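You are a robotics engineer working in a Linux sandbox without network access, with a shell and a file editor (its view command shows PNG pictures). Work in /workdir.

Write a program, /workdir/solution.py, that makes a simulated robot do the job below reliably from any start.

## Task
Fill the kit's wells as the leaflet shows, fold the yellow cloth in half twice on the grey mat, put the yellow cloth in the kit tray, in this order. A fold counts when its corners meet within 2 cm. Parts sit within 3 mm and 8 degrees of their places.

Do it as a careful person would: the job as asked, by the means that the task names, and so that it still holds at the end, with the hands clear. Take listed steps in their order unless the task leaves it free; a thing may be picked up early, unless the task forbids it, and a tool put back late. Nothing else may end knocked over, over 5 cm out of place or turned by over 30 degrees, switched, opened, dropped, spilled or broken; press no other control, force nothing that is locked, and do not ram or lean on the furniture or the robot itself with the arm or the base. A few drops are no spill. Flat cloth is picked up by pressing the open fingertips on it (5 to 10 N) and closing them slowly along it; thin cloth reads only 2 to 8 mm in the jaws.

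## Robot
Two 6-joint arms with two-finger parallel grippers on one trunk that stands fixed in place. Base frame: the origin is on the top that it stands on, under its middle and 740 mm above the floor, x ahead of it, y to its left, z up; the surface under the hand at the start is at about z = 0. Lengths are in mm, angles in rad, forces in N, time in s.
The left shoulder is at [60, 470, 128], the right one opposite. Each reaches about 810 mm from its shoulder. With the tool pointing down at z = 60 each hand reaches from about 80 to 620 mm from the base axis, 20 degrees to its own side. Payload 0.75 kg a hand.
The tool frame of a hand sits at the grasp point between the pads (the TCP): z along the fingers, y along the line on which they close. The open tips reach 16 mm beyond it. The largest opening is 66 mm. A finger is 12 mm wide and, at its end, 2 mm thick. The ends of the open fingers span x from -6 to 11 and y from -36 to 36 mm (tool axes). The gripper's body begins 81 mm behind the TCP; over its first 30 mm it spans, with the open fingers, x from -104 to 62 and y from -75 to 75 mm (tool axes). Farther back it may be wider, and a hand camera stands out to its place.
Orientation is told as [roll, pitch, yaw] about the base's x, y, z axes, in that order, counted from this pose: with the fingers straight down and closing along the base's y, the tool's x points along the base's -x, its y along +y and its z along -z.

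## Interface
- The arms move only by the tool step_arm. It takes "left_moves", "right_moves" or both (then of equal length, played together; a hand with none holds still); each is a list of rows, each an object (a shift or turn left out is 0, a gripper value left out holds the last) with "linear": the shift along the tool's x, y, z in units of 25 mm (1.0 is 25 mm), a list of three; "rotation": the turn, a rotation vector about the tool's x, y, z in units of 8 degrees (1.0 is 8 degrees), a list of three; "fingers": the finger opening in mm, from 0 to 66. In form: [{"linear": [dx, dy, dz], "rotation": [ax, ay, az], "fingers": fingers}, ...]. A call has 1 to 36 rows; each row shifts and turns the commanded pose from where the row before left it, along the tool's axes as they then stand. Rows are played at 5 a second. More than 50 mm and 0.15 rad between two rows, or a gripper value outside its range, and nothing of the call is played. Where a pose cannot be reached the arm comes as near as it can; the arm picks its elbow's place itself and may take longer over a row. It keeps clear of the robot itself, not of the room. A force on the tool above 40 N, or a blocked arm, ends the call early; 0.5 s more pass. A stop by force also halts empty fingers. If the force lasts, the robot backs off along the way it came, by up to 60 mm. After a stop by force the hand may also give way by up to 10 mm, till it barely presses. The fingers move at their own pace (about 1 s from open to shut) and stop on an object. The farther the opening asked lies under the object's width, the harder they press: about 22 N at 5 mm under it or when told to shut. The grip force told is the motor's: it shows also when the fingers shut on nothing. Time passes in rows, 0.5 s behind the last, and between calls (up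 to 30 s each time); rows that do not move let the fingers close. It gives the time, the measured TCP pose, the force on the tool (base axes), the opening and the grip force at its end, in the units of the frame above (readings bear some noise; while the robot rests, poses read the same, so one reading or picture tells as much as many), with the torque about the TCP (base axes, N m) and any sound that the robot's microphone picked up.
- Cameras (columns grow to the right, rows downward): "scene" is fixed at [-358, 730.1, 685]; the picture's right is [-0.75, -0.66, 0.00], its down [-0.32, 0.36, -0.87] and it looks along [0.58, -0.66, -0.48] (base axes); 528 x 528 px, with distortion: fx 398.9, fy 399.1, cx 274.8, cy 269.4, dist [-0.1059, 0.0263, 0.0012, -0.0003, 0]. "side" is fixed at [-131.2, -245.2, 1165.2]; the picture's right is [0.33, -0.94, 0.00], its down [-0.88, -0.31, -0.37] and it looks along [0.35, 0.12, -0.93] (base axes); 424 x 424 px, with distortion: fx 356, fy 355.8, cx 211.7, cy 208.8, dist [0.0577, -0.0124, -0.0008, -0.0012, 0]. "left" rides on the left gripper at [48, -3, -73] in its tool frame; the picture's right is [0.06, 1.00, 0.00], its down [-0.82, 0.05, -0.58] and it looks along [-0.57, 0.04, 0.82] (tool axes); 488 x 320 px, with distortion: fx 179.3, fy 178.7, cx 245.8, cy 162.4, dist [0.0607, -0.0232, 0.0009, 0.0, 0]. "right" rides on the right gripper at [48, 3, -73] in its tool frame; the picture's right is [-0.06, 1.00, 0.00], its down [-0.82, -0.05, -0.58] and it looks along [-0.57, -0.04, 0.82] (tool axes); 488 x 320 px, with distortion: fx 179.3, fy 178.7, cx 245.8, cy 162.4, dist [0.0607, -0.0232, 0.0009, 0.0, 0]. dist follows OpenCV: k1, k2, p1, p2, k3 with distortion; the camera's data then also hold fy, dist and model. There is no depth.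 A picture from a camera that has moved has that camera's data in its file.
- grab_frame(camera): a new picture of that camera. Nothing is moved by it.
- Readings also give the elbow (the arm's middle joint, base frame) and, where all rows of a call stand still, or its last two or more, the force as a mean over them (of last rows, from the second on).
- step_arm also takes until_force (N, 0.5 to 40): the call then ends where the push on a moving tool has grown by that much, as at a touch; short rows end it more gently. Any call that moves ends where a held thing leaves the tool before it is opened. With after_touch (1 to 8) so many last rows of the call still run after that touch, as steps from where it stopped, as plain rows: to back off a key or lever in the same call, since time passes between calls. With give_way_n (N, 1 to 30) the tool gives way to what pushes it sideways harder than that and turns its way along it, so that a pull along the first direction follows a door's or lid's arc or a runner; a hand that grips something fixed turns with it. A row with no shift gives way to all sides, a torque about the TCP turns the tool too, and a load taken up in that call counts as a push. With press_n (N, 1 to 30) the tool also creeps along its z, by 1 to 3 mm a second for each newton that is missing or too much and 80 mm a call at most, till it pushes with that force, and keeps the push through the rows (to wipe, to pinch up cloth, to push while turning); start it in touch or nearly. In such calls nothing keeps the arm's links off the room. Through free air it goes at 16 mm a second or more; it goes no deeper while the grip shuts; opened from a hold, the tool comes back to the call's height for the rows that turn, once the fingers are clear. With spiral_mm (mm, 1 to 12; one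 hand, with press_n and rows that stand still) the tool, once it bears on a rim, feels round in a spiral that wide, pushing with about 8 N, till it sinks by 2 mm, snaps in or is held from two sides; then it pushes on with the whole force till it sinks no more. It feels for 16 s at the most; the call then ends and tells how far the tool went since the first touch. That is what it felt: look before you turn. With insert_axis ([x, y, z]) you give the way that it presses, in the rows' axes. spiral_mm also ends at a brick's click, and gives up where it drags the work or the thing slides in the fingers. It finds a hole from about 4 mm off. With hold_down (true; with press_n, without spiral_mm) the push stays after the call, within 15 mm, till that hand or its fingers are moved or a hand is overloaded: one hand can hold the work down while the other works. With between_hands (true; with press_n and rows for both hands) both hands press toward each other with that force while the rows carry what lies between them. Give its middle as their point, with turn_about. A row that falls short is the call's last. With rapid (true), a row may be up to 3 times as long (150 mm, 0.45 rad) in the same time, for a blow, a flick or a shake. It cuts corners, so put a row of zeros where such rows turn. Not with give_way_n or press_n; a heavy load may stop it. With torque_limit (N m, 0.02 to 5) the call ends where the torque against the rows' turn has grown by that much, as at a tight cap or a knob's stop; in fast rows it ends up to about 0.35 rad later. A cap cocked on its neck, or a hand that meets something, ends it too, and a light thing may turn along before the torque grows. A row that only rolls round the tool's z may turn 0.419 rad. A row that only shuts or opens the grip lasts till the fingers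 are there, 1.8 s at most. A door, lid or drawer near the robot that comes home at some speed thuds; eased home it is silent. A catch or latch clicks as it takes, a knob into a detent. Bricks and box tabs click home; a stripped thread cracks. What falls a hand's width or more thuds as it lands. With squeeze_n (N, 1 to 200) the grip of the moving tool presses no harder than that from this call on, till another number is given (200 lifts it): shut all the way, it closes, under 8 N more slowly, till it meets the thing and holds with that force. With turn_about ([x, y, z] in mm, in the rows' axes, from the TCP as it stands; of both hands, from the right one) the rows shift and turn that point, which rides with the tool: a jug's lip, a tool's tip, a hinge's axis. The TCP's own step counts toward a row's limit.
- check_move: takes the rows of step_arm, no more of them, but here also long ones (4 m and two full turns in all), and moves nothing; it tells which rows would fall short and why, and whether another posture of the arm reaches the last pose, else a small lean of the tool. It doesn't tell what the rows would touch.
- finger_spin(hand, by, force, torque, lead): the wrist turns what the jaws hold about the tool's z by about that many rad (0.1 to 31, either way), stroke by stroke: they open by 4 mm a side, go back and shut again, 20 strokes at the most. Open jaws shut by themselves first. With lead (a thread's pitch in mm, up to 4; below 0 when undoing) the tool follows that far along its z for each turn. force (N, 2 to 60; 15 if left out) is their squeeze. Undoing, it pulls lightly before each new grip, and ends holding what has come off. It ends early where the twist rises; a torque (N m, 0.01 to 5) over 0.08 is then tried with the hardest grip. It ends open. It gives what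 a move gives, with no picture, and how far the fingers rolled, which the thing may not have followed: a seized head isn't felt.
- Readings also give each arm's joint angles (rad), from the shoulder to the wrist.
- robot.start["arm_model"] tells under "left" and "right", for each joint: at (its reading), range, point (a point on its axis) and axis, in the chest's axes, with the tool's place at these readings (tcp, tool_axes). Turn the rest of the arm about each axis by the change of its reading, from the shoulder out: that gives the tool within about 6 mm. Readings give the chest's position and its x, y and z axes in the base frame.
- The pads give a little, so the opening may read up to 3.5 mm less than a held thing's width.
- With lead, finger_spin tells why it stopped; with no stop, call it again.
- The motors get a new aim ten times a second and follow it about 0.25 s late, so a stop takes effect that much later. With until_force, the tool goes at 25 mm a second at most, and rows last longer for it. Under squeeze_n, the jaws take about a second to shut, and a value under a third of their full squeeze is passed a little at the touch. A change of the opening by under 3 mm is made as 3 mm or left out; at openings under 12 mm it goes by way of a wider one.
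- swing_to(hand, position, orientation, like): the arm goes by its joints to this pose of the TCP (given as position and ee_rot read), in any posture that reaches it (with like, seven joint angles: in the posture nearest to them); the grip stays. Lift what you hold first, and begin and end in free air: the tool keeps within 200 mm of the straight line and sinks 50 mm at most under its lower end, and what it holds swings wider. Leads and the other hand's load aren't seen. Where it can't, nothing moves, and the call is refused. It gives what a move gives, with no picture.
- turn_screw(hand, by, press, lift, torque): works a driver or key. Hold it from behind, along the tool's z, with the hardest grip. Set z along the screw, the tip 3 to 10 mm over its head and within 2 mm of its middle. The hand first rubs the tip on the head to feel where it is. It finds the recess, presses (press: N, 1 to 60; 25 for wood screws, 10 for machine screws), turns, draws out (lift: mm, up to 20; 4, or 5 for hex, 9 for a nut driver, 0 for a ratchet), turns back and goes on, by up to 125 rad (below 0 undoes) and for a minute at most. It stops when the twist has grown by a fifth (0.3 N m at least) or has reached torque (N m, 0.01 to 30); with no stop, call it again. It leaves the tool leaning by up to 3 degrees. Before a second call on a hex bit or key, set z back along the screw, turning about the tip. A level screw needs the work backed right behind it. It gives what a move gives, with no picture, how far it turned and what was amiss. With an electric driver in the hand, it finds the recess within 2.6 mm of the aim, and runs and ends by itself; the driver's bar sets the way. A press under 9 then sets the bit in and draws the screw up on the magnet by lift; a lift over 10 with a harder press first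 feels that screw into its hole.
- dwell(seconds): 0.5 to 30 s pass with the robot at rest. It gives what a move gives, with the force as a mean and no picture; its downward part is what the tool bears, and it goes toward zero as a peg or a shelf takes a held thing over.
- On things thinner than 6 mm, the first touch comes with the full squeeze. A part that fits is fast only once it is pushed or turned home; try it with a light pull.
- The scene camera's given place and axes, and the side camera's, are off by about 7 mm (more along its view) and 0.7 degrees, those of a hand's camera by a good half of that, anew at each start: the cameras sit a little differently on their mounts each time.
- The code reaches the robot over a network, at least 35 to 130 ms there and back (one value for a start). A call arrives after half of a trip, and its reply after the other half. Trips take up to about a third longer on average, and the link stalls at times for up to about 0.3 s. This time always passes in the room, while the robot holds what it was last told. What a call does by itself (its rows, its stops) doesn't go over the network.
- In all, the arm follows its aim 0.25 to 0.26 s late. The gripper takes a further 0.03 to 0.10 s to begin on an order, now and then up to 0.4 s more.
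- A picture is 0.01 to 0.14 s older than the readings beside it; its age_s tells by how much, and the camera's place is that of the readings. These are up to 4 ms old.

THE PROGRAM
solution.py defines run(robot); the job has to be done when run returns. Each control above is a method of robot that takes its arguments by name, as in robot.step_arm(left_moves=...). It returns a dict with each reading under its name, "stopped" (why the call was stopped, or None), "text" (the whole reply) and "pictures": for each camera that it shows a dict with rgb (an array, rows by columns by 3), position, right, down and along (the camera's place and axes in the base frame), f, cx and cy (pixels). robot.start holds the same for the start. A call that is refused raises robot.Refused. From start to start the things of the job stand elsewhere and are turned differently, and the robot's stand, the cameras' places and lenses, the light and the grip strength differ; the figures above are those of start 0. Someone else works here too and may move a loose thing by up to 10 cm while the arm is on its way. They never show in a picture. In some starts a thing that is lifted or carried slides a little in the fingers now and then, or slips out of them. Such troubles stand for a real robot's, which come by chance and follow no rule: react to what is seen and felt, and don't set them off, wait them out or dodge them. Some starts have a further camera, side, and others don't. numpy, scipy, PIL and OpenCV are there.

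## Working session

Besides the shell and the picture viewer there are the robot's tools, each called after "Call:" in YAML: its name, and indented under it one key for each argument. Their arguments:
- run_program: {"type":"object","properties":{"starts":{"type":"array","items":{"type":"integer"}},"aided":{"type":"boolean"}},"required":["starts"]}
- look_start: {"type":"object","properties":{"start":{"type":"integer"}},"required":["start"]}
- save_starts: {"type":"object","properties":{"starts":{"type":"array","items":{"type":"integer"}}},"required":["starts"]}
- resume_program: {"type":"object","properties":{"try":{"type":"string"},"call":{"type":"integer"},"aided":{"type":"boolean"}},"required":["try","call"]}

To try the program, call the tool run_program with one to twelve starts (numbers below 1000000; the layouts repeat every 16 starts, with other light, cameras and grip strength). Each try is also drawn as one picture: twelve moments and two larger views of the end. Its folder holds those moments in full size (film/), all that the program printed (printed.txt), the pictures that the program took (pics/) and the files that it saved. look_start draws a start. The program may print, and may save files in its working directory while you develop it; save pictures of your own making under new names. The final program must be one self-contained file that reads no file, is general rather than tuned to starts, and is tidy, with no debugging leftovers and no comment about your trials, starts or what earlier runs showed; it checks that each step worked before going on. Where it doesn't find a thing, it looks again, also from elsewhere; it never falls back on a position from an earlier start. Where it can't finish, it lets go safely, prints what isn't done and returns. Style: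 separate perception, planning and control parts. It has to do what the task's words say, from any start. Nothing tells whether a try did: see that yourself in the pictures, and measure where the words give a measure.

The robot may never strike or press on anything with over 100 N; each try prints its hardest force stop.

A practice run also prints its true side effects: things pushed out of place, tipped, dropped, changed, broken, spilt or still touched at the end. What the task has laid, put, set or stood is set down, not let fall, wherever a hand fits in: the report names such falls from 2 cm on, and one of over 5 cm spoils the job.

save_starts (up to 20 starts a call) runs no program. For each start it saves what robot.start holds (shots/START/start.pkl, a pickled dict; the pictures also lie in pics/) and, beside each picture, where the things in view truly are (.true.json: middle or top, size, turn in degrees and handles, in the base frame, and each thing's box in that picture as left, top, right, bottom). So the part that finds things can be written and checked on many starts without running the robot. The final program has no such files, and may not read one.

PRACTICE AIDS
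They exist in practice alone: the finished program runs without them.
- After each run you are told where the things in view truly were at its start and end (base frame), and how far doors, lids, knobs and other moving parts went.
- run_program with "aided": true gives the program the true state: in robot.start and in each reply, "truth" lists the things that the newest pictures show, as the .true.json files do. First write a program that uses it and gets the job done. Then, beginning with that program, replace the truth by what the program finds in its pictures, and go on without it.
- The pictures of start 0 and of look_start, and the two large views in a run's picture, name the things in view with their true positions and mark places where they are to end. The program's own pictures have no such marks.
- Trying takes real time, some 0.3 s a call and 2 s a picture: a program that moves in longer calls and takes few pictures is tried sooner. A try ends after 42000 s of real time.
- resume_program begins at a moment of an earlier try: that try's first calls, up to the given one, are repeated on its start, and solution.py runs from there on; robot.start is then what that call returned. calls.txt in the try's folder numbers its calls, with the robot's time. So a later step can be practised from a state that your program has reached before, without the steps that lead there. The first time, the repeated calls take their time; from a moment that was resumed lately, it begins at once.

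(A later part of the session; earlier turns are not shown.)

```bash
cd /workdir; cat dev/post.py; for s in 74 75 76 77 78 79 80 83 84; do echo "== $s"; awk '/RESULT1/{f=1;next} f{print}' runs/033_start$s/log.txt | grep -v "bare\|LOOK\|touch" | cut -c1-250; done
```

```text
import sys; sys.path.insert(0,'/workdir/dev')
from orth import *
# post.py index cols half cell runs...: the index-th look of each run, contrast stretched
def one(run,k,half,cell):
    L,sc,vs=calibrated(run); off=L['keep']['off']; tag,a,b=L['keep']['looks'][k]
    t=L['calls'][b-1]['truth']['yellow cloth']; C=off(np.array(t['own_corners'])); mid=(C.min(0)+C.max(0))/4+off(np.array(t['centre']))/2
    im=top([v for v in vs if a<=v.index<b],mid,half,cell).astype(float); y=(im[...,0]+im[...,1])/2-im[...,2]>50
    lo,hi=np.percentile(im[y][:,1],[1,99.5]); g=np.clip((im[...,1]-lo)/(hi-lo),0,1)*215+40
    im=np.where(y[...,None],g[...,None]*[1,1,.6],im*.35).astype(np.uint8).copy()
    for j,c in enumerate(C):
        p=((mid+half-c)[[1,0]]/cell).astype(int); cv2.circle(im,tuple(p),3,(255,0,0),1); cv2.putText(im,f'{j}:{c[2]:.0f}',tuple(p+[5,5]),0,0.36,(255,40,40),1)
    return im,f"{run[9:]}/{k} {t['lies_open']} t{t['top_z']:.0f}"
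if __name__=='__main__':
    r=[one(x.split('/')[0],int(x.split('/')[1]) if '/' in x else int(sys.argv[1]),float(sys.argv[3]),float(sys.argv[4])) for x in sys.argv[5:]]
    sheet([x[0] for x in r],int(sys.argv[2]),labels=[x[1] for x in r])
== 74
[217 333s] edge -0.924379005939258 width 161.36129632341147
[217 333s] PLAN (-60, {'right': (array([233.4,  17.8,   9. ]), array([-10.,   7., -99.]), array([   0.,    0., -100.])), 'left': (array([125.2, 102.4,   9. ]), array([ 29., -20., -93.]), array([ 19., -15., -97.]))})
[231 360s] STOP stopped in row 8 (right hand): the held thing left the tool; the commanded pose is now the measured one
[232 367s] pinched r [-1.   0.6  1.8] 8N gap 4.2 l [1.9 2.4 1.7] 9N gap 2.7
[235 367s] fold2 pinch [[231, 255, 6], [80, 42, 11], [54, 58, 1], [208, 273, 2]] [[135, 159, 4], [251, 79, 2]] [2.7, 4.2]
[239 371s] fold2 hang [[265, 237, 16], [250, 208, 8], [235, 251, 12], [243, 260, 14]] [[232, 241, 150], [339, 153, 151]] [2.7, 3.3]
[241 376s] landed {'right': (array([-0. , -0.7, -0.7]), 3.3), 'left': (array([-0.4, -1. ,  0.3]), 2.7)}
[242 376s] fold2 land [[232, 196, 10], [225, 189, 1], [205, 212, 1], [204, 214, 3]] [[125, 101, 9], [233, 17, 8]] [2.7, 3.3]
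[254 393s] RESULT2 pairs [4, 11, 30, 32, 33, 33] C [[-134, -40, 11], [-129, -42, 1], [-135, -71, 1], [-137, -73, 4]] sides [147.3, 160.9, 151.4, 162.9] 2.1 1.9 quad [[-135, -72], [12, -81], [22, 79], [-129, 91]]
[254 393s] PLAN (-15, {'right': (array([  93.6, -281.3,   14. ]), array([   1.,    1., -100.]), array([   0.,    0., -100.]))})
[263 408s] pinched r [ 0.  -0.4  1.9] 3N gap 8.7
[264 408s] stow pinch [[228, 193, 11], [226, 190, 1], [207, 214, 1], [207, 215, 4]] [[295, 404, 212], [186, 71, 3]] [66.0, 8.7]
[266 411s] stow hang [[98, 7, 8], [113, 15, 1], [87, 31, 1], [87, 33, 4]] [[295, 405, 212], [109, -104, 56]] [66.0, 8.4]
[267 414s] landed {'right': (array([-0.2,  0.8,  0.2]), 8.4)}
[268 414s] stow land [[31, -166, 12], [46, -148, 5], [16, -145, 5], [15, -144, 8]] [[295, 405, 212], [93, -280, 14]] [66.0, 8.4]
[278 426s] RESULT3 pairs [3, 26, 28, 28, 31, 31] C [[-120, -52, 12], [-137, -35, 5], [-143, -65, 5], [-144, -65, 8]] sides [151.4, 163.4, 148.2, 159.0] 1.8 3.0 quad [[-148, -65], [3, -84], [20, 79], [-128, 93]]
[278 426s] real 1766
== 75
[203 280s] edge -0.6429620355105214 width 150.61264145273807
[203 280s] PLAN (-66, {'right': (array([229.3,  21.1,   9. ]), array([-20.,  14., -97.]), array([-19.,  15., -97.])), 'left': (array([129.5,  99. ,   9. ]), array([ 29., -21., -93.]), array([ 10.,  -8., -99.]))})
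[217 311s] pinched r [2.2 0.3 1.8] 5N gap 3.0 l [ 1.2 -0.9  2.6] 10N gap 6.5
[220 311s] fold2 pinch [[240, 248, 3], [71, 65, 10], [62, 51, 4], [205, 265, 1]] [[143, 161, 6], [245, 86, 3]] [6.5, 3.0]
[224 314s] fold2 hang [[284, 209, 10], [225, 217, 27], [230, 234, 10], [249, 239, 8]] [[235, 239, 153], [334, 159, 150]] [1.9, 2.7]
[227 320s] landed {'right': (array([-0.6,  2.3,  4.4]), 3.0), 'left': (array([ 1.1, -0.9,  1.1]), 1.9)}
[228 320s] fold2 land [[258, 183, 2], [191, 183, 1], [208, 204, 1], [219, 203, 2]] [[131, 98, 10], [229, 23, 13]] [1.9, 3.0]
[240 336s] RESULT2 pairs [12, 26, 34, 41, 52, 64] C [[-126, -4, 3], [-92, -58, 1], [-118, -55, 1], [-124, -45, 2]] sides [166.7, 156.5, 142.1, 170.8] 7.1 10.7 quad [[-136, -51], [29, -73], [45, 83], [-93, 114]]
[240 336s] real 1378
== 76
[262 420s] edge -1.3163999571411154 width 147.16152887781237
[262 420s] PLAN (-68, {'right': (array([227.6,  22.3,   9. ]), array([-20.,  14., -97.]), array([-19.,  15., -97.])), 'left': (array([130.6,  98.2,   9. ]), array([ 30., -20., -93.]), array([ 10.,  -8., -99.]))})
[273 448s] pinched r [0.6 2.1 2.2] 5N gap 4.9 l [1.5 0.4 2.2] 6N gap 7.2
[276 448s] fold2 pinch [[70, 54, 4], [70, 53, 1], [231, 270, 1], [215, 262, 3]] [[152, 156, 4], [253, 84, 3]] [7.2, 4.9]
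[280 452s] fold2 hang [[242, 236, 18], [247, 242, 16], [264, 256, 18], [245, 266, 43]] [[238, 239, 154], [333, 161, 160]] [5.5, 4.7]
[283 458s] landed {'right': (array([-0.4,  0.3,  1.3]), 4.7), 'left': (array([-0.1, -1.3,  0.6]), 5.9)}
[284 458s] fold2 land [[198, 203, 1], [210, 205, 3], [211, 210, 5], [192, 202, 7]] [[130, 97, 10], [227, 23, 10]] [5.9, 4.7]
[296 474s] RESULT2 pairs [5, 7, 12, 15, 16, 18] C [[-124, -73, 1], [-133, -65, 3], [-137, -67, 5], [-122, -75, 7]] sides [158.8, 148.8, 153.1, 146.2] 2.7 8.0 quad [[-137, -73], [22, -73], [20, 76], [-133, 73]]
[296 474s] PLAN (-11, {'right': (array([ 102.3, -279.6,   14. ]), array([   1.,    1., -100.]), array([   0.,    0., -100.]))})
[307 492s] pinched r [-0.6  0.4  3. ] 2N gap 3.9
[308 492s] stow pinch [[201, 206, 1], [214, 209, 3], [215, 212, 5], [199, 205, 7]] [[292, 401, 209], [187, 68, 5]] [66.0, 3.9]
[310 494s] stow hang [[83, 18, 1], [93, 25, 3], [93, 27, 5], [81, 12, 7]] [[292, 402, 209], [117, -102, 61]] [66.0, 2.9]
[312 498s] landed {'right': (array([ 0.4, -1.3, -0.5]), 2.9)}
[313 498s] stow land [[28, -150, 5], [33, -149, 9], [33, -148, 10], [27, -166, 12]] [[292, 402, 209], [103, -281, 13]] [66.0, 2.9]
[323 510s] RESULT3 pairs [2, 6, 7, 17, 18, 19] C [[-136, -61, 5], [-137, -56, 8], [-138, -56, 10], [-121, -64, 11]] sides [146.7, 145.6, 143.6, 147.2] 1.3 4.2 quad [[-141, -62], [6, -76], [19, 69], [-124, 84]]
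[323 510s] real 2062
== 77
[278 441s] edge -0.5585002470369886 width 149.7613475936434
[278 441s] PLAN (-65, {'right': (array([229. ,  21.3,   9. ]), array([-19.,  14., -97.]), array([-19.,  15., -97.])), 'left': (array([129.9,  98.7,   9. ]), array([ 29., -21., -93.]), array([   0.,    0., -100.]))})
[289 470s] pinched r [1.6 0.1 2. ] 8N gap 5.2 l [ 1.1 -1.2  2. ] 6N gap 4.3
[292 470s] fold2 pinch [[246, 264, 1], [79, 49, 4], [73, 40, 3], [209, 265, 1]] [[151, 163, 4], [249, 86, 4]] [4.3, 5.2]
[296 474s] fold2 hang [[243, 235, 26], [242, 224, 22], [245, 221, 6], [234, 252, 32]] [[236, 238, 152], [337, 159, 149]] [2.0, 3.0]
[299 479s] landed {'right': (array([-1.4, -0.1, -1.6]), 3.1), 'left': (array([-2.6,  1.2, -1.3]), 2.1)}
[300 479s] fold2 land [[206, 203, 7], [206, 199, 5], [217, 203, 3], [183, 205, 5]] [[127, 100, 8], [228, 21, 7]] [2.1, 3.1]
[312 496s] RESULT2 pairs [5, 12, 16, 20, 25, 35] C [[-119, -62, 6], [-121, -58, 6], [-131, -51, 4], [-110, -80, 3]] sides [155.4, 147.0, 146.2, 170.3] 7.7 15.0 quad [[-132, -78], [23, -72], [29, 75], [-116, 91]]
[312 496s] PLAN (-14, {'right': (array([  99.9, -281.3,   14. ]), array([   1.,    1., -100.]), array([   0.,    0., -100.]))})
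[324 513s] pinched r [-0.8 -0.8  2.5] 3N gap 3.7
[325 513s] stow pinch [[202, 193, 6], [211, 194, 6], [222, 198, 4], [188, 200, 3]] [[294, 404, 210], [184, 61, 4]] [66.0, 3.7]
[327 516s] stow hang [[89, 10, 7], [97, 17, 8], [105, 25, 6], [73, 12, 4]] [[294, 404, 210], [116, -103, 60]] [66.0, 3.6]
[329 520s] landed {'right': (array([ 1.1, -0.1, -0.7]), 3.6)}
[330 520s] stow land [[26, -167, 12], [33, -149, 14], [36, -147, 13], [13, -172, 10]] [[294, 404, 210], [101, -281, 13]] [66.0, 3.6]
[340 531s] RESULT3 pairs [4, 14, 20, 23, 31, 34] C [[-120, -62, 12], [-139, -53, 14], [-140, -50, 13], [-118, -75, 9]] sides [155.3, 144.0, 137.5, 164.5] 7.6 16.8 quad [[-149, -73], [6, -79], [14, 65], [-121, 89]]
[340 531s] real 2377
== 78
[201 284s] edge -0.965119283115925 width 152.09303490084437
[201 284s] PLAN (-64, {'right': (array([229.7,  20.7,   9. ]), array([-19.,  15., -97.]), array([-19.,  15., -97.])), 'left': (array([128.8,  99.6,   9. ]), array([ 28., -22., -93.]), array([ 10.,  -8., -99.]))})
[215 316s] pinched r [0.  1.3 1.7] 2N gap 4.8 l [2.8 1.8 2.3] 7N gap 3.6
[218 316s] fold2 pinch [[241, 255, 4], [82, 63, 12], [60, 89, 7], [227, 271, 2]] [[150, 164, 5], [251, 82, 3]] [3.6, 4.8]
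[222 320s] fold2 hang [[270, 226, 22], [250, 196, 18], [221, 254, 31], [242, 243, 16]] [[236, 237, 153], [334, 156, 158]] [2.2, 4.5]
[225 326s] landed {'right': (array([-2.5,  2.1,  1.7]), 5.0), 'left': (array([-0.7, -1. ,  0. ]), 2.2)}
[226 326s] fold2 land [[233, 195, 7], [218, 182, 1], [181, 207, 1], [205, 211, 1]] [[128, 99, 9], [227, 23, 11]] [2.2, 5.0]
[238 343s] RESULT2 pairs [15, 19, 31, 31, 44, 48] C [[-123, -37, 7], [-110, -39, 1], [-109, -83, 1], [-121, -68, 3]] sides [149.4, 161.8, 152.5, 179.1] 3.5 12.6 quad [[-122, -81], [27, -79], [37, 82], [-115, 98]]
[238 343s] PLAN (-16, {'right': (array([  87.8, -282.8,   14. ]), array([   1.,    1., -100.]), array([   0.,    0., -100.]))})
[248 360s] pinched r [ 0.6 -0.2  1.5] 5N gap 6.4
[249 360s] stow pinch [[232, 184, 7], [222, 177, 1], [188, 204, 1], [208, 203, 3]] [[302, 407, 215], [176, 58, 3]] [66.1, 6.4]
[251 362s] stow hang [[115, 20, 7], [110, 9, 1], [69, 23, 1], [87, 29, 3]] [[301, 407, 215], [106, -107, 54]] [66.1, 3.6]
[253 366s] landed {'right': (array([ 0.4,  0.7, -0. ]), 3.6)}
[254 366s] stow land [[39, -148, 11], [37, -154, 5], [-1, -155, 5], [11, -149, 9]] [[301, 407, 215], [88, -282, 14]] [66.1, 3.6]
[264 378s] RESULT3 pairs [7, 14, 25, 27, 37, 38] C [[-134, -41, 12], [-133, -39, 5], [-135, -77, 5], [-140, -64, 9]] sides [152.7, 162.5, 146.3, 169.2] 2.6 6.8 quad [[-143, -76], [9, -82], [17, 80], [-128, 93]]
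[264 378s] real 1663
== 79
[214 288s] edge -1.3384932960432678 width 148.326464968469
[214 288s] PLAN (-63, {'right': (array([228.1,  22. ,   9. ]), array([-10.,   7., -99.]), array([   0.,    0., -100.])), 'left': (array([130.1,  98.5,   9. ]), array([ 30., -20., -93.]), array([ 28., -22., -93.]))})
[228 318s] pinched r [-0.6  3.   2.5] 3N gap 4.6 l [ 1.3 -0.   1.7] 6N gap 3.2
[231 318s] fold2 pinch [[219, 263, 3], [61, 60, 13], [56, 58, 5], [224, 266, 2]] [[145, 154, 4], [247, 81, 3]] [3.2, 4.6]
[235 322s] fold2 hang [[249, 246, 21], [222, 215, 24], [236, 239, 15], [246, 238, 15]] [[236, 237, 152], [335, 162, 161]] [3.2, 4.6]
[238 327s] landed {'right': (array([-0.4,  0.6,  2.6]), 4.6), 'left': (array([-0.2,  0.6,  0.8]), 3.2)}
[239 327s] fold2 land [[209, 208, 6], [192, 175, 1], [204, 210, 1], [212, 208, 4]] [[130, 99, 10], [228, 23, 12]] [3.2, 4.6]
[251 343s] RESULT2 pairs [4, 8, 8, 33, 35, 36] C [[-124, -71, 7], [-92, -63, 1], [-125, -76, 1], [-127, -70, 5]] sides [151.4, 143.4, 151.9, 158.4] 3.7 5.0 quad [[-126, -80], [25, -67], [23, 76], [-129, 79]]
[251 343s] PLAN (-13, {'right': (array([  93. , -279.5,   14. ]), array([   1.,    1., -100.]), array([   0.,    0., -100.]))})
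[259 357s] pinched r [-0.1  0.6  2.6] 5N gap 3.2
[260 357s] stow pinch [[201, 198, 9], [189, 170, 1], [198, 204, 1], [205, 200, 5]] [[299, 406, 215], [187, 65, 5]] [65.8, 3.2]
[262 360s] stow hang [[95, 22, 9], [89, -2, 1], [90, 27, 1], [98, 25, 6]] [[299, 406, 215], [111, -102, 58]] [65.8, 3.2]
[265 364s] landed {'right': (array([-0.9, -1.6, -0.7]), 3.5)}
[266 364s] stow land [[28, -160, 13], [20, -157, 5], [25, -149, 10], [33, -147, 12]] [[299, 406, 215], [92, -281, 13]] [65.8, 3.5]
[276 375s] RESULT3 pairs [8, 9, 11, 11, 11, 17] C [[-130, -54, 13], [-129, -61, 5], [-138, -55, 9], [-138, -47, 11]] sides [146.7, 141.4, 142.9, 160.3] 5.6 7.2 quad [[-142, -61], [4, -75], [28, 65], [-111, 97]]
[276 375s] real 1532
== 80
[203 288s] edge -0.32307744364233315 width 161.0724789508996
[203 288s] PLAN (-65, {'right': (array([233.5,  17.8,   9. ]), array([-20.,  14., -97.]), array([-19.,  15., -97.])), 'left': (array([125.5, 102.1,   9. ]), array([ 29., -21., -93.]), array([   0.,    0., -100.]))})
[216 321s] pinched r [0.9 0.6 2.8] 4N gap 2.6 l [1.1 0.2 2.5] 6N gap 3.0
[219 321s] fold2 pinch [[234, 257, 4], [79, 50, 14], [50, 70, 1], [212, 275, 2]] [[137, 167, 5], [248, 82, 3]] [3.0, 2.6]
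[223 325s] fold2 hang [[274, 234, 28], [259, 201, 19], [235, 249, 17], [241, 250, 18]] [[230, 240, 154], [343, 156, 159]] [2.9, 2.5]
[226 331s] landed {'right': (array([0.7, 0.7, 1.5]), 2.6), 'left': (array([ 0.5,  1.1, -1.5]), 2.9)}
[227 331s] fold2 land [[230, 192, 9], [228, 179, 1], [198, 209, 1], [201, 213, 4]] [[126, 103, 8], [234, 18, 10]] [2.9, 2.6]
[239 348s] RESULT2 pairs [5, 15, 37, 37, 38, 39] C [[-128, -24, 10], [-116, -24, 1], [-127, -61, 1], [-131, -60, 3]] sides [149.7, 156.8, 152.2, 164.5] 2.7 3.9 quad [[-132, -61], [16, -81], [40, 74], [-110, 102]]
[239 348s] PLAN (-18, {'right': (array([  93.1, -283.4,   14. ]), array([   1.,    1., -100.]), array([   0.,    0., -100.]))})
[247 363s] pinched r [-1.  -1.5  1.9] 5N gap 4.2
[248 363s] stow pinch [[247, 180, 10], [241, 170, 1], [222, 201, 1], [226, 206, 3]] [[295, 403, 213], [179, 64, 3]] [66.0, 4.2]
[250 366s] stow hang [[109, 15, 10], [111, 7, 1], [78, 25, 1], [80, 27, 4]] [[295, 403, 213], [108, -107, 56]] [66.0, 4.0]
[251 369s] landed {'right': (array([-0.5, -0.3,  1.3]), 3.9)}
[252 369s] stow land [[38, -154, 13], [42, -157, 5], [8, -155, 5], [9, -154, 8]] [[295, 403, 213], [93, -284, 15]] [66.0, 3.9]
[262 380s] RESULT3 pairs [3, 9, 29, 31, 33, 34] C [[-135, -41, 13], [-131, -37, 5], [-137, -71, 5], [-137, -70, 8]] sides [146.8, 161.1, 147.4, 163.1] 1.9 2.3 quad [[-139, -73], [7, -83], [16, 77], [-131, 90]]
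[262 380s] real 1617
== 83
[230 335s] edge -0.5330015592336395 width 151.12651755051607
[230 335s] PLAN (-66, {'right': (array([229.5,  20.9,   9. ]), array([-21.,  12., -97.]), array([-19.,  15., -97.])), 'left': (array([129.3,  99.1,   9. ]), array([ 31., -18., -93.]), array([   0.,    0., -100.]))})
[244 366s] pinched r [1.1 4.4 1.4] 4N gap 5.0 l [2.4 1.  2.9] 9N gap 2.8
[247 366s] fold2 pinch [[223, 257, 3], [83, 38, 10], [64, 39, 3], [189, 257, 5]] [[142, 144, 5], [250, 76, 2]] [2.8, 5.0]
[251 370s] fold2 hang [[276, 231, 15], [229, 216, 34], [230, 227, 19], [264, 255, 20]] [[238, 237, 154], [335, 158, 159]] [2.6, 1.8]
[254 376s] landed {'right': (array([-0.5,  0.9,  3. ]), 1.8), 'left': (array([0.3, 0.7, 0.3]), 2.8)}
[255 376s] fold2 land [[241, 194, 5], [195, 177, 1], [207, 203, 1], [213, 207, 8]] [[130, 100, 9], [229, 22, 12]] [2.8, 1.8]
[267 392s] RESULT2 pairs [12, 27, 31, 35, 39, 52] C [[-139, -22, 4], [-99, -55, 1], [-126, -58, 1], [-134, -52, 8]] sides [169.7, 137.4, 152.3, 171.7] 6.5 10.6 quad [[-144, -58], [25, -73], [36, 64], [-109, 110]]
[267 392s] PLAN (-19, {'right': (array([  91.6, -285.1,   14. ]), array([   1.,    1., -100.]), array([   0.,    0., -100.]))})
[276 407s] pinched r [-0.5  1.4  1.5] 3N gap 3.6
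[277 407s] stow pinch [[246, 183, 5], [199, 173, 1], [214, 196, 1], [223, 198, 7]] [[296, 406, 214], [176, 61, 3]] [65.6, 3.6]
[279 410s] stow hang [[118, 19, 5], [84, -4, 1], [88, 20, 1], [94, 25, 7]] [[296, 406, 214], [107, -107, 56]] [65.6, 3.4]
[280 413s] landed {'right': (array([-0.5, -0.4, -1.1]), 3.4)}
[281 413s] stow land [[46, -150, 9], [26, -174, 5], [24, -155, 5], [27, -151, 11]] [[296, 406, 214], [91, -285, 13]] [65.6, 3.4]
[291 424s] RESULT3 pairs [8, 19, 19, 23, 24, 32] C [[-140, -32, 9], [-117, -55, 5], [-136, -55, 5], [-140, -51, 11]] sides [155.3, 143.9, 146.7, 158.7] 5.5 6.9 quad [[-143, -55], [11, -70], [16, 74], [-127, 103]]
[291 424s] real 1725
== 84
[181 253s] edge -0.753731911375553 width 148.55360134710315
[181 253s] PLAN (-68, {'right': (array([228.4,  21.7,   9. ]), array([-20.,  14., -97.]), array([-19.,  15., -97.])), 'left': (array([130.3,  98.4,   9. ]), array([ 30., -20., -93.]), array([   0.,    0., -100.]))})
[195 286s] pinched r [0.  0.5 1.4] 5N gap 3.0 l [1.6 0.5 3.3] 7N gap 4.0
[198 286s] fold2 pinch [[224, 266, 3], [69, 59, 14], [74, 52, 6], [229, 266, 2]] [[150, 154, 5], [254, 82, 3]] [4.0, 3.0]
[202 290s] fold2 hang [[245, 253, 21], [223, 221, 19], [234, 236, 16], [243, 244, 14]] [[236, 238, 154], [335, 161, 153]] [3.8, 3.0]
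[205 296s] landed {'right': (array([-1. , -1.3,  0.4]), 3.0), 'left': (array([ 0.1, -3.2,  2.5]), 4.5)}
[206 296s] fold2 land [[208, 208, 8], [193, 198, 1], [207, 201, 2], [209, 206, 5]] [[130, 95, 12], [227, 20, 9]] [4.5, 3.0]
[218 314s] RESULT2 pairs [2, 5, 7, 12, 15, 16] C [[-119, -71, 8], [-106, -78, 1], [-115, -69, 2], [-118, -71, 6]] sides [151.3, 146.1, 151.6, 152.9] 1.5 5.2 quad [[-119, -76], [33, -75], [35, 71], [-117, 77]]
[218 314s] PLAN (-16, {'right': (array([  96., -283.,   14.]), array([   1.,    1., -100.]), array([   0.,    0., -100.]))})
[226 328s] pinched r [-0.4 -0.8  1.7] 4N gap 9.0
[227 328s] stow pinch [[202, 198, 8], [189, 194, 1], [202, 195, 2], [203, 198, 6]] [[295, 402, 208], [175, 59, 3]] [66.0, 9.0]
[229 331s] stow hang [[95, 20, 7], [94, 26, 1], [106, 30, 2], [108, 32, 6]] [[295, 403, 208], [112, -104, 57]] [66.0, 8.5]
[230 334s] landed {'right': (array([ 0.5, -0.2,  0.3]), 8.8)}
[231 334s] stow land [[20, -164, 11], [24, -150, 5], [31, -145, 6], [34, -142, 10]] [[294, 403, 208], [97, -283, 14]] [66.0, 8.8]
[241 346s] RESULT3 pairs [5, 9, 14, 15, 23, 26] C [[-127, -64, 10], [-140, -58, 5], [-145, -50, 6], [-147, -47, 10]] sides [157.8, 148.0, 145.3, 151.0] 5.5 9.3 quad [[-151, -61], [6, -77], [23, 70], [-122, 87]]
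[241 346s] real 1517
```

```bash
cd /workdir; python3 dev/post.py -1 4 110 0.8 033_start74/-2 033_start74/-1 033_start76/-2 033_start76/-1 033_start79/-2 033_start79/-1 033_start84/-2 033_start84/-1 033_start77/-2 033_start77/-1 033_start80/-2 033_start80/-1; grep -h RESULT1 runs/0*/log.txt | cut -c1-200 | sed 's/quad.*//' 
```

```text
[44 421s] RESULT1 [11, 16, 286, 287, 296, 297]
[48 423s] RESULT1 [15, 29]
[51 424s] RESULT1 [25, 32]
[222 344s] RESULT1 [6, 12]
[262 413s] RESULT1 [4, 14]
[245 385s] RESULT1 [18, 41]
[241 350s] RESULT1 [4, 4]
[250 368s] RESULT1 [7, 7]
[249 395s] RESULT1 [7, 40]
[261 376s] RESULT1 pairs [8, 10, 287, 292, 295, 300] C [[-135, 138, 7], [-109, -153, 12], [-105, -161, 6], [-130, 133, 4]] sides [145.6, 293.3, 147.3, 300.9] 1.6 4.4 
[272 423s] RESULT1 pairs [13, 21, 286, 296, 298, 309] C [[-117, 157, 7], [-134, -141, 9], [-132, -152, 2], [-133, 144, 1]] sides [147.9, 290.9, 145.9, 310.6] 5.8 12.8 
[297 455s] RESULT1 pairs [5, 11, 292, 292, 296, 296] C [[-135, 147, 10], [-125, -145, 6], [-127, -149, 3], [-128, 147, 1]] sides [147.7, 295.0, 147.5, 298.4] 1.0 4.3 
[217 333s] RESULT1 pairs [27, 31, 294, 297, 299, 299] C [[-120, 143, 6], [-109, -150, 11], [-138, -155, 1], [-146, 144, 2]] sides [160.6, 295.3, 160.3, 296.9] 0.5 4.6 
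[203 280s] RESULT1 pairs [15, 32, 284, 297, 298, 311] C [[-119, 152, 1], [-130, -145, 9], [-130, -159, 4], [-148, 139, 1]] sides [142.5, 291.1, 158.0, 310.5] 6.0 12.5 
[262 420s] RESULT1 pairs [8, 8, 293, 298, 299, 305] C [[-119, -152, 5], [-123, -147, 1], [-128, 152, 1], [-133, 146, 3]] sides [146.0, 292.4, 145.9, 304.5] 2.4 5.3 
[278 441s] RESULT1 pairs [13, 34, 282, 294, 296, 308] C [[-115, 156, 2], [-123, -140, 4], [-121, -152, 4], [-145, 141, 1]] sides [143.7, 293.0, 155.3, 310.7] 6.7 13.1 
[201 284s] RESULT1 pairs [10, 30, 290, 295, 296, 302] C [[-115, 152, 3], [-116, -143, 12], [-145, -137, 7], [-123, 158, 2]] sides [160.0, 291.5, 142.6, 302.2] 2.7 9.9 
[214 288s] RESULT1 pairs [4, 10, 294, 295, 297, 298] C [[-137, 142, 3], [-122, -152, 12], [-128, -153, 5], [-134, 145, 2]] sides [146.1, 289.8, 147.8, 297.6] 2.2 3.9 
[203 288s] RESULT1 pairs [27, 35, 293, 296, 297, 298] C [[-121, 145, 4], [-116, -148, 14], [-149, -152, 1], [-148, 146, 2]] sides [160.3, 295.4, 161.2, 297.3] 0.4 2.4 
[280 421s] RESULT1 pairs [27, 96, 291, 293, 296, 307] C [[-126, 127, 1], [-116, -165, 3], [-20, -161, 4], [-99, 125, 3]] sides [175.7, 298.0, 156.5, 284.9] 4.1 11.6 
[230 335s] RESULT1 pairs [21, 32, 286, 295, 297, 307] C [[-121, 140, 3], [-94, -154, 10], [-109, -167, 4], [-150, 127, 5]] sides [139.5, 296.4, 161.8, 309.9] 4.0 10.8 
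[181 253s] RESULT1 pairs [5, 15, 294, 294, 294, 294] C [[-135, 144, 3], [-121, -149, 16], [-112, -148, 4], [-131, 145, 2]] sides [146.6, 289.6, 149.0, 298.3] 1.7 3.4 
```

View /tmp/s.png

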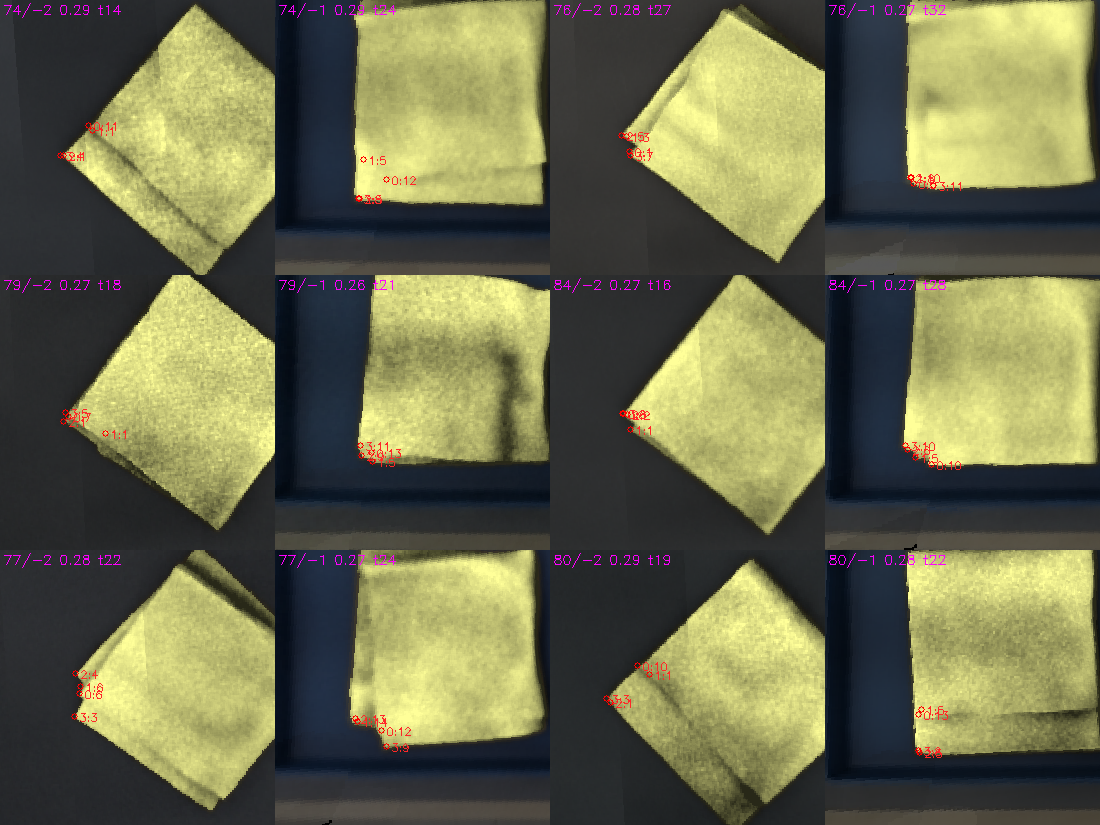

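```bash
cd /workdir; grep -n -A8 "^class P_" old/032/55_cloth_plans.py; ls old; for f in runs/03[012]*/log.txt; do grep -q "stow pinch" $f && { echo $f; grep -B1 -A3 "stow pinch" $f | cut -c1-200; grep "RESULT[23]" $f | cut -c1-200; }; done
```

```text
16:class P_:
17-    gap = 40
18-    height = 6
19-    gap1, inset1, offset1, height1 = 44, 20, 2.5, 7
20-    gap2, inset2, offset2, height2, press2 = 54, 18, 5, 9, 7
21-    stow_in, stow_out, stow_roll, stow_press, stow_height, stow_lift = 34, 8, 4, 5, 10, 58
22-    unroll, slant = 60, 0
23-    rounds = 12
24-
032
45_scoop.py
55_scoop.py
84_scoop.py
runs/031_start62/log.txt
[45 404s] pinched r [0.2 1.  0.4] 4N gap 4.3
[46 404s] stow pinch [[142, 90, 7], [128, 111, 1], [123, 116, 2], [157, 115, 8]] [[296, 403, 214], [210, -9, 8]] [65.9, 4.3]
[48 409s] stow hang [[54, -67, 52], [36, -115, 9], [15, -103, 12], [57, -91, 31]] [[296, 404, 214], [92, -97, 156]] [65.9, 4.1]
[50 413s] landed {'right': (array([ 0.1,  0.8, -0.3]), 4.5)}
[51 413s] stow land [[3, -195, 5], [39, -153, 5], [18, -141, 5], [12, -170, 9]] [[296, 404, 214], [88, -281, 14]] [65.9, 4.5]
[37 390s] RESULT2 [7, 18, 19, 24, 32, 36] [[6, -7, 7], [-11, -2, 1], [-16, 3, 3], [20, 5, 7]] flat 36
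[62 424s] RESULT3 [24, 32, 33, 35, 65, 66] [[-18, -37, 5], [22, 15, 5], [1, 26, 5], [-5, -5, 10]] flat 66
runs/032_start67/log.txt
[302 443s] pinched r [ 0.4  0.8 -0.1] 4N gap 3.5
[303 443s] stow pinch [[173, 182, 16], [194, 170, 1], [216, 201, 1], [194, 181, 15]] [[294, 405, 209], [176, 54, 3]] [65.4, 3.5]
[305 446s] stow hang [[64, 1, 10], [91, -1, 1], [100, 35, 1], [85, 7, 13]] [[294, 405, 209], [106, -108, 54]] [65.4, 3.4]
[307 450s] landed {'right': (array([-1. ,  0.2,  0.4]), 3.4)}
[308 450s] stow land [[-6, -197, 11], [10, -161, 5], [17, -144, 5], [16, -177, 16]] [[293, 406, 209], [90, -287, 14]] [65.4, 3.4]
[293 428s] RESULT2 pairs [6, 16, 21, 31, 33, 39] C [[-104, -66, 15], [-93, -54, 1], [-131, -55, 1], [-102, -62, 11]] sides [172.1, 148.0, 149.0, 152.9] 6.1 9.9 quad [[-134, -63], [37, -77], [42, 71], 
[319 461s] RESULT3 pairs [19, 21, 32, 35, 41, 60] C [[-97, -88, 10], [-132, -68, 5], [-150, -60, 5], [-117, -64, 18]] sides [183.1, 153.0, 149.5, 148.0] 0.7 16.5 quad [[-153, -66], [29, -86], [12, 66]
runs/032_start68/log.txt
[312 496s] pinched r [ 0.9 -1.3 -0.7] 2N gap 3.7
[313 496s] stow pinch [[199, 183, 12], [204, 183, 1], [220, 201, 1], [197, 184, 4]] [[296, 400, 210], [175, 53, 2]] [66.0, 3.7]
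[315 499s] stow hang [[91, 14, 11], [96, 18, 1], [105, 40, 1], [89, 16, 4]] [[296, 400, 210], [112, -103, 54]] [66.0, 3.4]
[317 503s] landed {'right': (array([-0.4, -0.3,  0.3]), 3.4)}
[318 503s] stow land [[28, -168, 16], [31, -156, 5], [33, -136, 5], [27, -167, 7]] [[296, 400, 210], [96, -284, 14]] [66.0, 3.4]
[304 481s] RESULT2 pairs [8, 8, 13, 23, 28, 30] C [[-104, -61, 12], [-107, -56, 1], [-131, -54, 1], [-104, -62, 4]] sides [171.1, 145.0, 150.2, 149.9] 5.2 6.8 quad [[-133, -57], [37, -76], [45, 69], [
[329 514s] RESULT3 pairs [11, 20, 26, 31, 37, 56] C [[-102, -70, 13], [-134, -51, 5], [-153, -47, 5], [-124, -55, 8]] sides [183.8, 145.1, 148.3, 159.2] 6.6 13.1 quad [[-156, -61], [28, -71], [18, 73]
```

```bash
cd /workdir; cat src/45_find_cloth.py
```

```text
# ======================================================================================
# Perception: the cloth
# ======================================================================================

@dataclass(eq=False)
class Corner:
    """A corner of the cloth's outline: its tip, the way into it, how much it looks like one of the cloth's own, and its place on the outline."""
    tip: np.ndarray
    inward: np.ndarray
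    merit: float
    place: int


class Outline:
    """The outline of the cloth within a square round a spot, each place as the views from most nearly above show it."""

    def __init__(self, views, scene, spot, half, cell, height=1.5):
        self.origin, count = at_height(spot, height) - [half, half, 0], int(2 * half / cell)
        axis = (np.arange(count) + 0.5) * cell - 0.5
        points = self.origin + np.stack(np.meshgrid(axis, axis, [0]), -1)[:, :, 0]
        values, weights = [], []
        for view in views:
            pixels, sight = view.project(points).astype(np.float32), points - view.pose.p
            values.append(cv2.remap(view.yellowness, pixels, None, cv2.INTER_LINEAR))
            weights.append(view.lookup(view.hidden, pixels)[1] * (300 * sight[..., 2] / norm(sight) ** 2) ** 16)
        best = np.max(weights, 0)
        value = np.average(values, 0, np.array(weights) + 1e-30)
        value[(best == 0) | (abs(scene.leaflet.inverse()(points)) < LEAFLET_HALF + 9 * Z).all(-1)] = 0
        size = (int(count * cell),) * 2
        self.unseen = cv2.copyMakeBorder(cv2.resize(np.uint8(best == 0), size)[1:-1, 1:-1], 1, 1, 1, 1, cv2.BORDER_CONSTANT, value=1)
        sheen = (value > 0.18) & (abs(scene.mat.inverse()(points)) < MAT_HALF + [-8, -8, 99]).all(-1)
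        value = np.maximum(value, 0.6 * cv2.erode(np.uint8(sheen), np.ones((3, 3)), iterations=int(4 / cell)))
        mask = np.uint8(cv2.resize(value.astype(np.float32), size, interpolation=cv2.INTER_CUBIC) > 0.45)
        contours = cv2.findContours(mask, cv2.RETR_EXTERNAL, cv2.CHAIN_APPROX_NONE)[0]
        contour = max(contours, key=cv2.contourArea, default=np.zeros((1, 1, 2), np.int32))
        self.area = cv2.contourArea(contour)
        self.mask = cv2.drawContours(np.zeros_like(mask), [contour], 0, 1, -1)
        self.centre = self.origin * [1, 1, 0] + np.r_[np.argwhere(self.mask).mean(0)[::-1], 0]
        self.points = self.origin * [1, 1, 0] + self.evened(contour[::-1, 0])
        self.sure = self.at(cv2.dilate(self.unseen, np.ones((7, 7))), self.points) == 0

    @staticmethod
    def evened(contour):
        """Points 1 mm apart on a closed line of cells."""
        line = gaussian_filter1d(contour.astype(float), 1, axis=0, mode="wrap")
        line = np.r_[line, line[:1]]
        run = np.r_[0, np.cumsum(norm(np.diff(line, axis=0)))]
        steps = np.arange(0, max(run[-1], 1))
        return np.c_[np.interp(steps, run, line[:, 0]), np.interp(steps, run, line[:, 1]), 0 * steps]

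    def at(self, image, points):
        cells = np.clip(np.rint(points - self.origin).astype(int), 0, len(image) - 1)
        return image[cells[..., 1], cells[..., 0]]

    def along(self, place, steps):
        return self.points[(place + np.asarray(steps)) % len(self.points)]

    def corners(self):
        """The outline's outward corners, anticlockwise: the sharp ones, and those whose tip is tucked in."""
        places, found = np.arange(len(self.points)), []
        for step, corner_at in ((12, self.sharp_corner), (40, self.blunt_corner)):
            ahead, behind = (unit(self.along(places, sign * step) - self.points) for sign in (1, -1))
            opening = np.arctan2(np.cross(ahead, behind)[:, 2], (ahead * behind).sum(1)) % (2 * np.pi)
            sharpest = (opening == minimum_filter1d(opening, 7 + 2 * step, mode="wrap")) & (opening < 150 * DEG)
            found += map(corner_at, np.flatnonzero(sharpest & minimum_filter1d(self.sure, 31, mode="wrap")))
        kept = []
        for corner in sorted(found, key=lambda corner: -corner.merit):
            if all(norm(self.points[corner.place] - self.points[other.place]) > 28 for other in kept):
                kept.append(corner)
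        return sorted(kept, key=lambda corner: corner.place)

    def outer_corners(self):
        """The four corners that lie farthest out along the diagonals, anticlockwise from the near right one; the cloth's own go first."""
        ways = heading((np.arange(4) - 1.5) * np.pi / 2)
        corners = self.corners() + [self.sharp_corner(place) for place in (self.points @ ways.T).argmax(0)]
        return [max(corners, key=lambda corner: corner.tip @ way + 50 * corner.merit) for way in ways]

    def arms_at(self, place, first, last):
        """The outline's two stretches on either side of a place: their middles and ways, the angle between them and how crooked they are."""
        arms = np.array([self.along(place, sign * np.arange(first, last)) for sign in (1, -1)])
        half = (last - first) // 2
        middles, ways = arms.mean(1), unit(arms[:, half:].mean(1) - arms[:, :half].mean(1))
        angle = np.arctan2(np.cross(*ways)[2], ways[0] @ ways[1]) % (2 * np.pi)
        return middles, ways, angle, abs(np.cross(arms - middles[:, None], ways[:, None])[..., 2]).mean()

    def sharp_corner(self, place):
        middles, ways, angle, crooked = self.arms_at(place, 4, 27)
        blunt = abs(np.cross(self.points[place] - middles, ways)[:, 2]).mean()
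        merit = np.exp(-((angle - 88 * DEG) / (30 * DEG)) ** 2 - (crooked / 0.8) ** 2 - (blunt / 3.5) ** 2)
        return Corner(self.points[place], unit(ways.sum(0)), merit, place)

    def blunt_corner(self, place):
        middles, ways, angle, crooked = self.arms_at(place, 30, 90)
        if abs(angle - 88 * DEG) > 45 * DEG:
            return self.sharp_corner(place)
        tip = middles[0] + ways[0] * np.cross(middles[1] - middles[0], ways[1])[2] / np.sin(angle)
        merit = 0.6 * np.exp(-((angle - 85 * DEG) / (30 * DEG)) ** 2 - (crooked / 2) ** 2 - (norm(self.points - tip).min() / 25) ** 2)
        return Corner(tip, unit(ways.sum(0)), merit, place) if merit > 0.1 else self.sharp_corner(place)

    def edge(self, first, second):
        """The outline from one corner on to another."""
        return np.r_[[first.tip], self.along(first.place, np.arange(30, (second.place - first.place) % len(self.points) - 29)), [second.tip]]

    def foothold(self, tip, inner, gap):
        """The place nearest to a corner at which both fingertips, open by gap along inner, stand on the cloth; None if there is none."""
        axes = np.array([inner, np.cross(Z, inner)])
        steps = grid(np.arange(10, 75, 1.5), np.arange(-54, 55, 1.5))
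        feet = np.r_[[(-gap / 2 - 7, 0)], grid([-gap / 2, gap / 2], [-13, 13])] @ axes
        steps = steps[self.at(self.mask, tip + steps[:, None] @ axes + feet).all(1)]
        return tip + steps[(abs(steps) @ [2.5, 1]).argmin()] @ axes if len(steps) else None

    def side_line(self, start, end):
        """The straight line, in homogeneous form, that fits the outline between two of its corners."""
        x, y, _ = placed(*start[:2], bearing(end - start)).inverse()(self.points).T
        near = self.points[(abs(y) < 25) & (x > 15) & (x < norm(end - start) - 15)]
        along_x, along_y, x, y = cv2.fitLine(np.float32(np.r_[near, [start, end]][:, :2]), cv2.DIST_HUBER, 0, 0.01, 0.001).ravel().astype(float)
        return np.cross([x, y, 1], [along_x, along_y, 0])

    def quad(self, way):
        """The points in which the lines of the four sides meet, anticlockwise, the first side running most nearly in this way."""
        turn = cv2.minAreaRect(self.points[:, :2].astype(np.float32))[2] * DEG
        tips = self.points[(self.points @ heading(turn + (np.arange(4) + 0.5) * np.pi / 2).T).argmax(0)]
        lines = np.array([self.side_line(*ends) for ends in zip(tips, np.roll(tips, -1, 0))])
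        meets = np.cross(np.roll(lines, 1, 0), lines)
        tips = np.nan_to_num(meets / (meets[:, 2:] + 1e-9)) * [1, 1, 0]
        return np.roll(tips, -(unit(np.roll(tips, -1, 0) - tips) @ way).argmax(), 0)

    def shape(self, way, depth=np.inf):
        """The lengths of the quad's sides, how far its first and last corner are from square, and how far the outline strays from it within a depth of these."""
        tips = self.quad(way)
        sides = np.roll(tips, -1, 0) - tips
        beyond = np.cross(self.points[:, None] - tips, unit(sides))[..., 2]
        stray = abs(beyond.max(1))[-beyond[:, 3] < depth].max(initial=0)
        return norm(sides), np.arcsin(abs(unit(sides[[0, 2]]) @ unit(sides[3])).max()), stray

    def is_spread(self):
        """Whether the cloth lies flat and square, but for a tuck in its far edge."""
        (right, _, left, near), skew, stray = self.shape(X, 180)
        return 280 < near < 312 and min(left, right) > 215 and skew < 8 * DEG and stray < 11

    def is_flat(self):
        sides, skew, stray = self.shape(X)
        return sides.min() > 286 and sides.max() < 312 and skew < 3.5 * DEG and stray < 10.5

    def has_moved(self, view):
        """Whether a view shows bare table well inside the outline."""
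        inside = np.argwhere(cv2.erode(self.mask, np.ones((21, 21)))[::4, ::4])[:, ::-1] * 4
        values, seen = view.lookup(view.yellowness, view.project(self.origin + np.c_[inside, np.zeros(len(inside))]))
        LOG("bare", seen.sum(), (values[seen] < 0.12).sum())
        return (values[seen] < 0.12).sum() > 25 + 0.03 * seen.sum()
```

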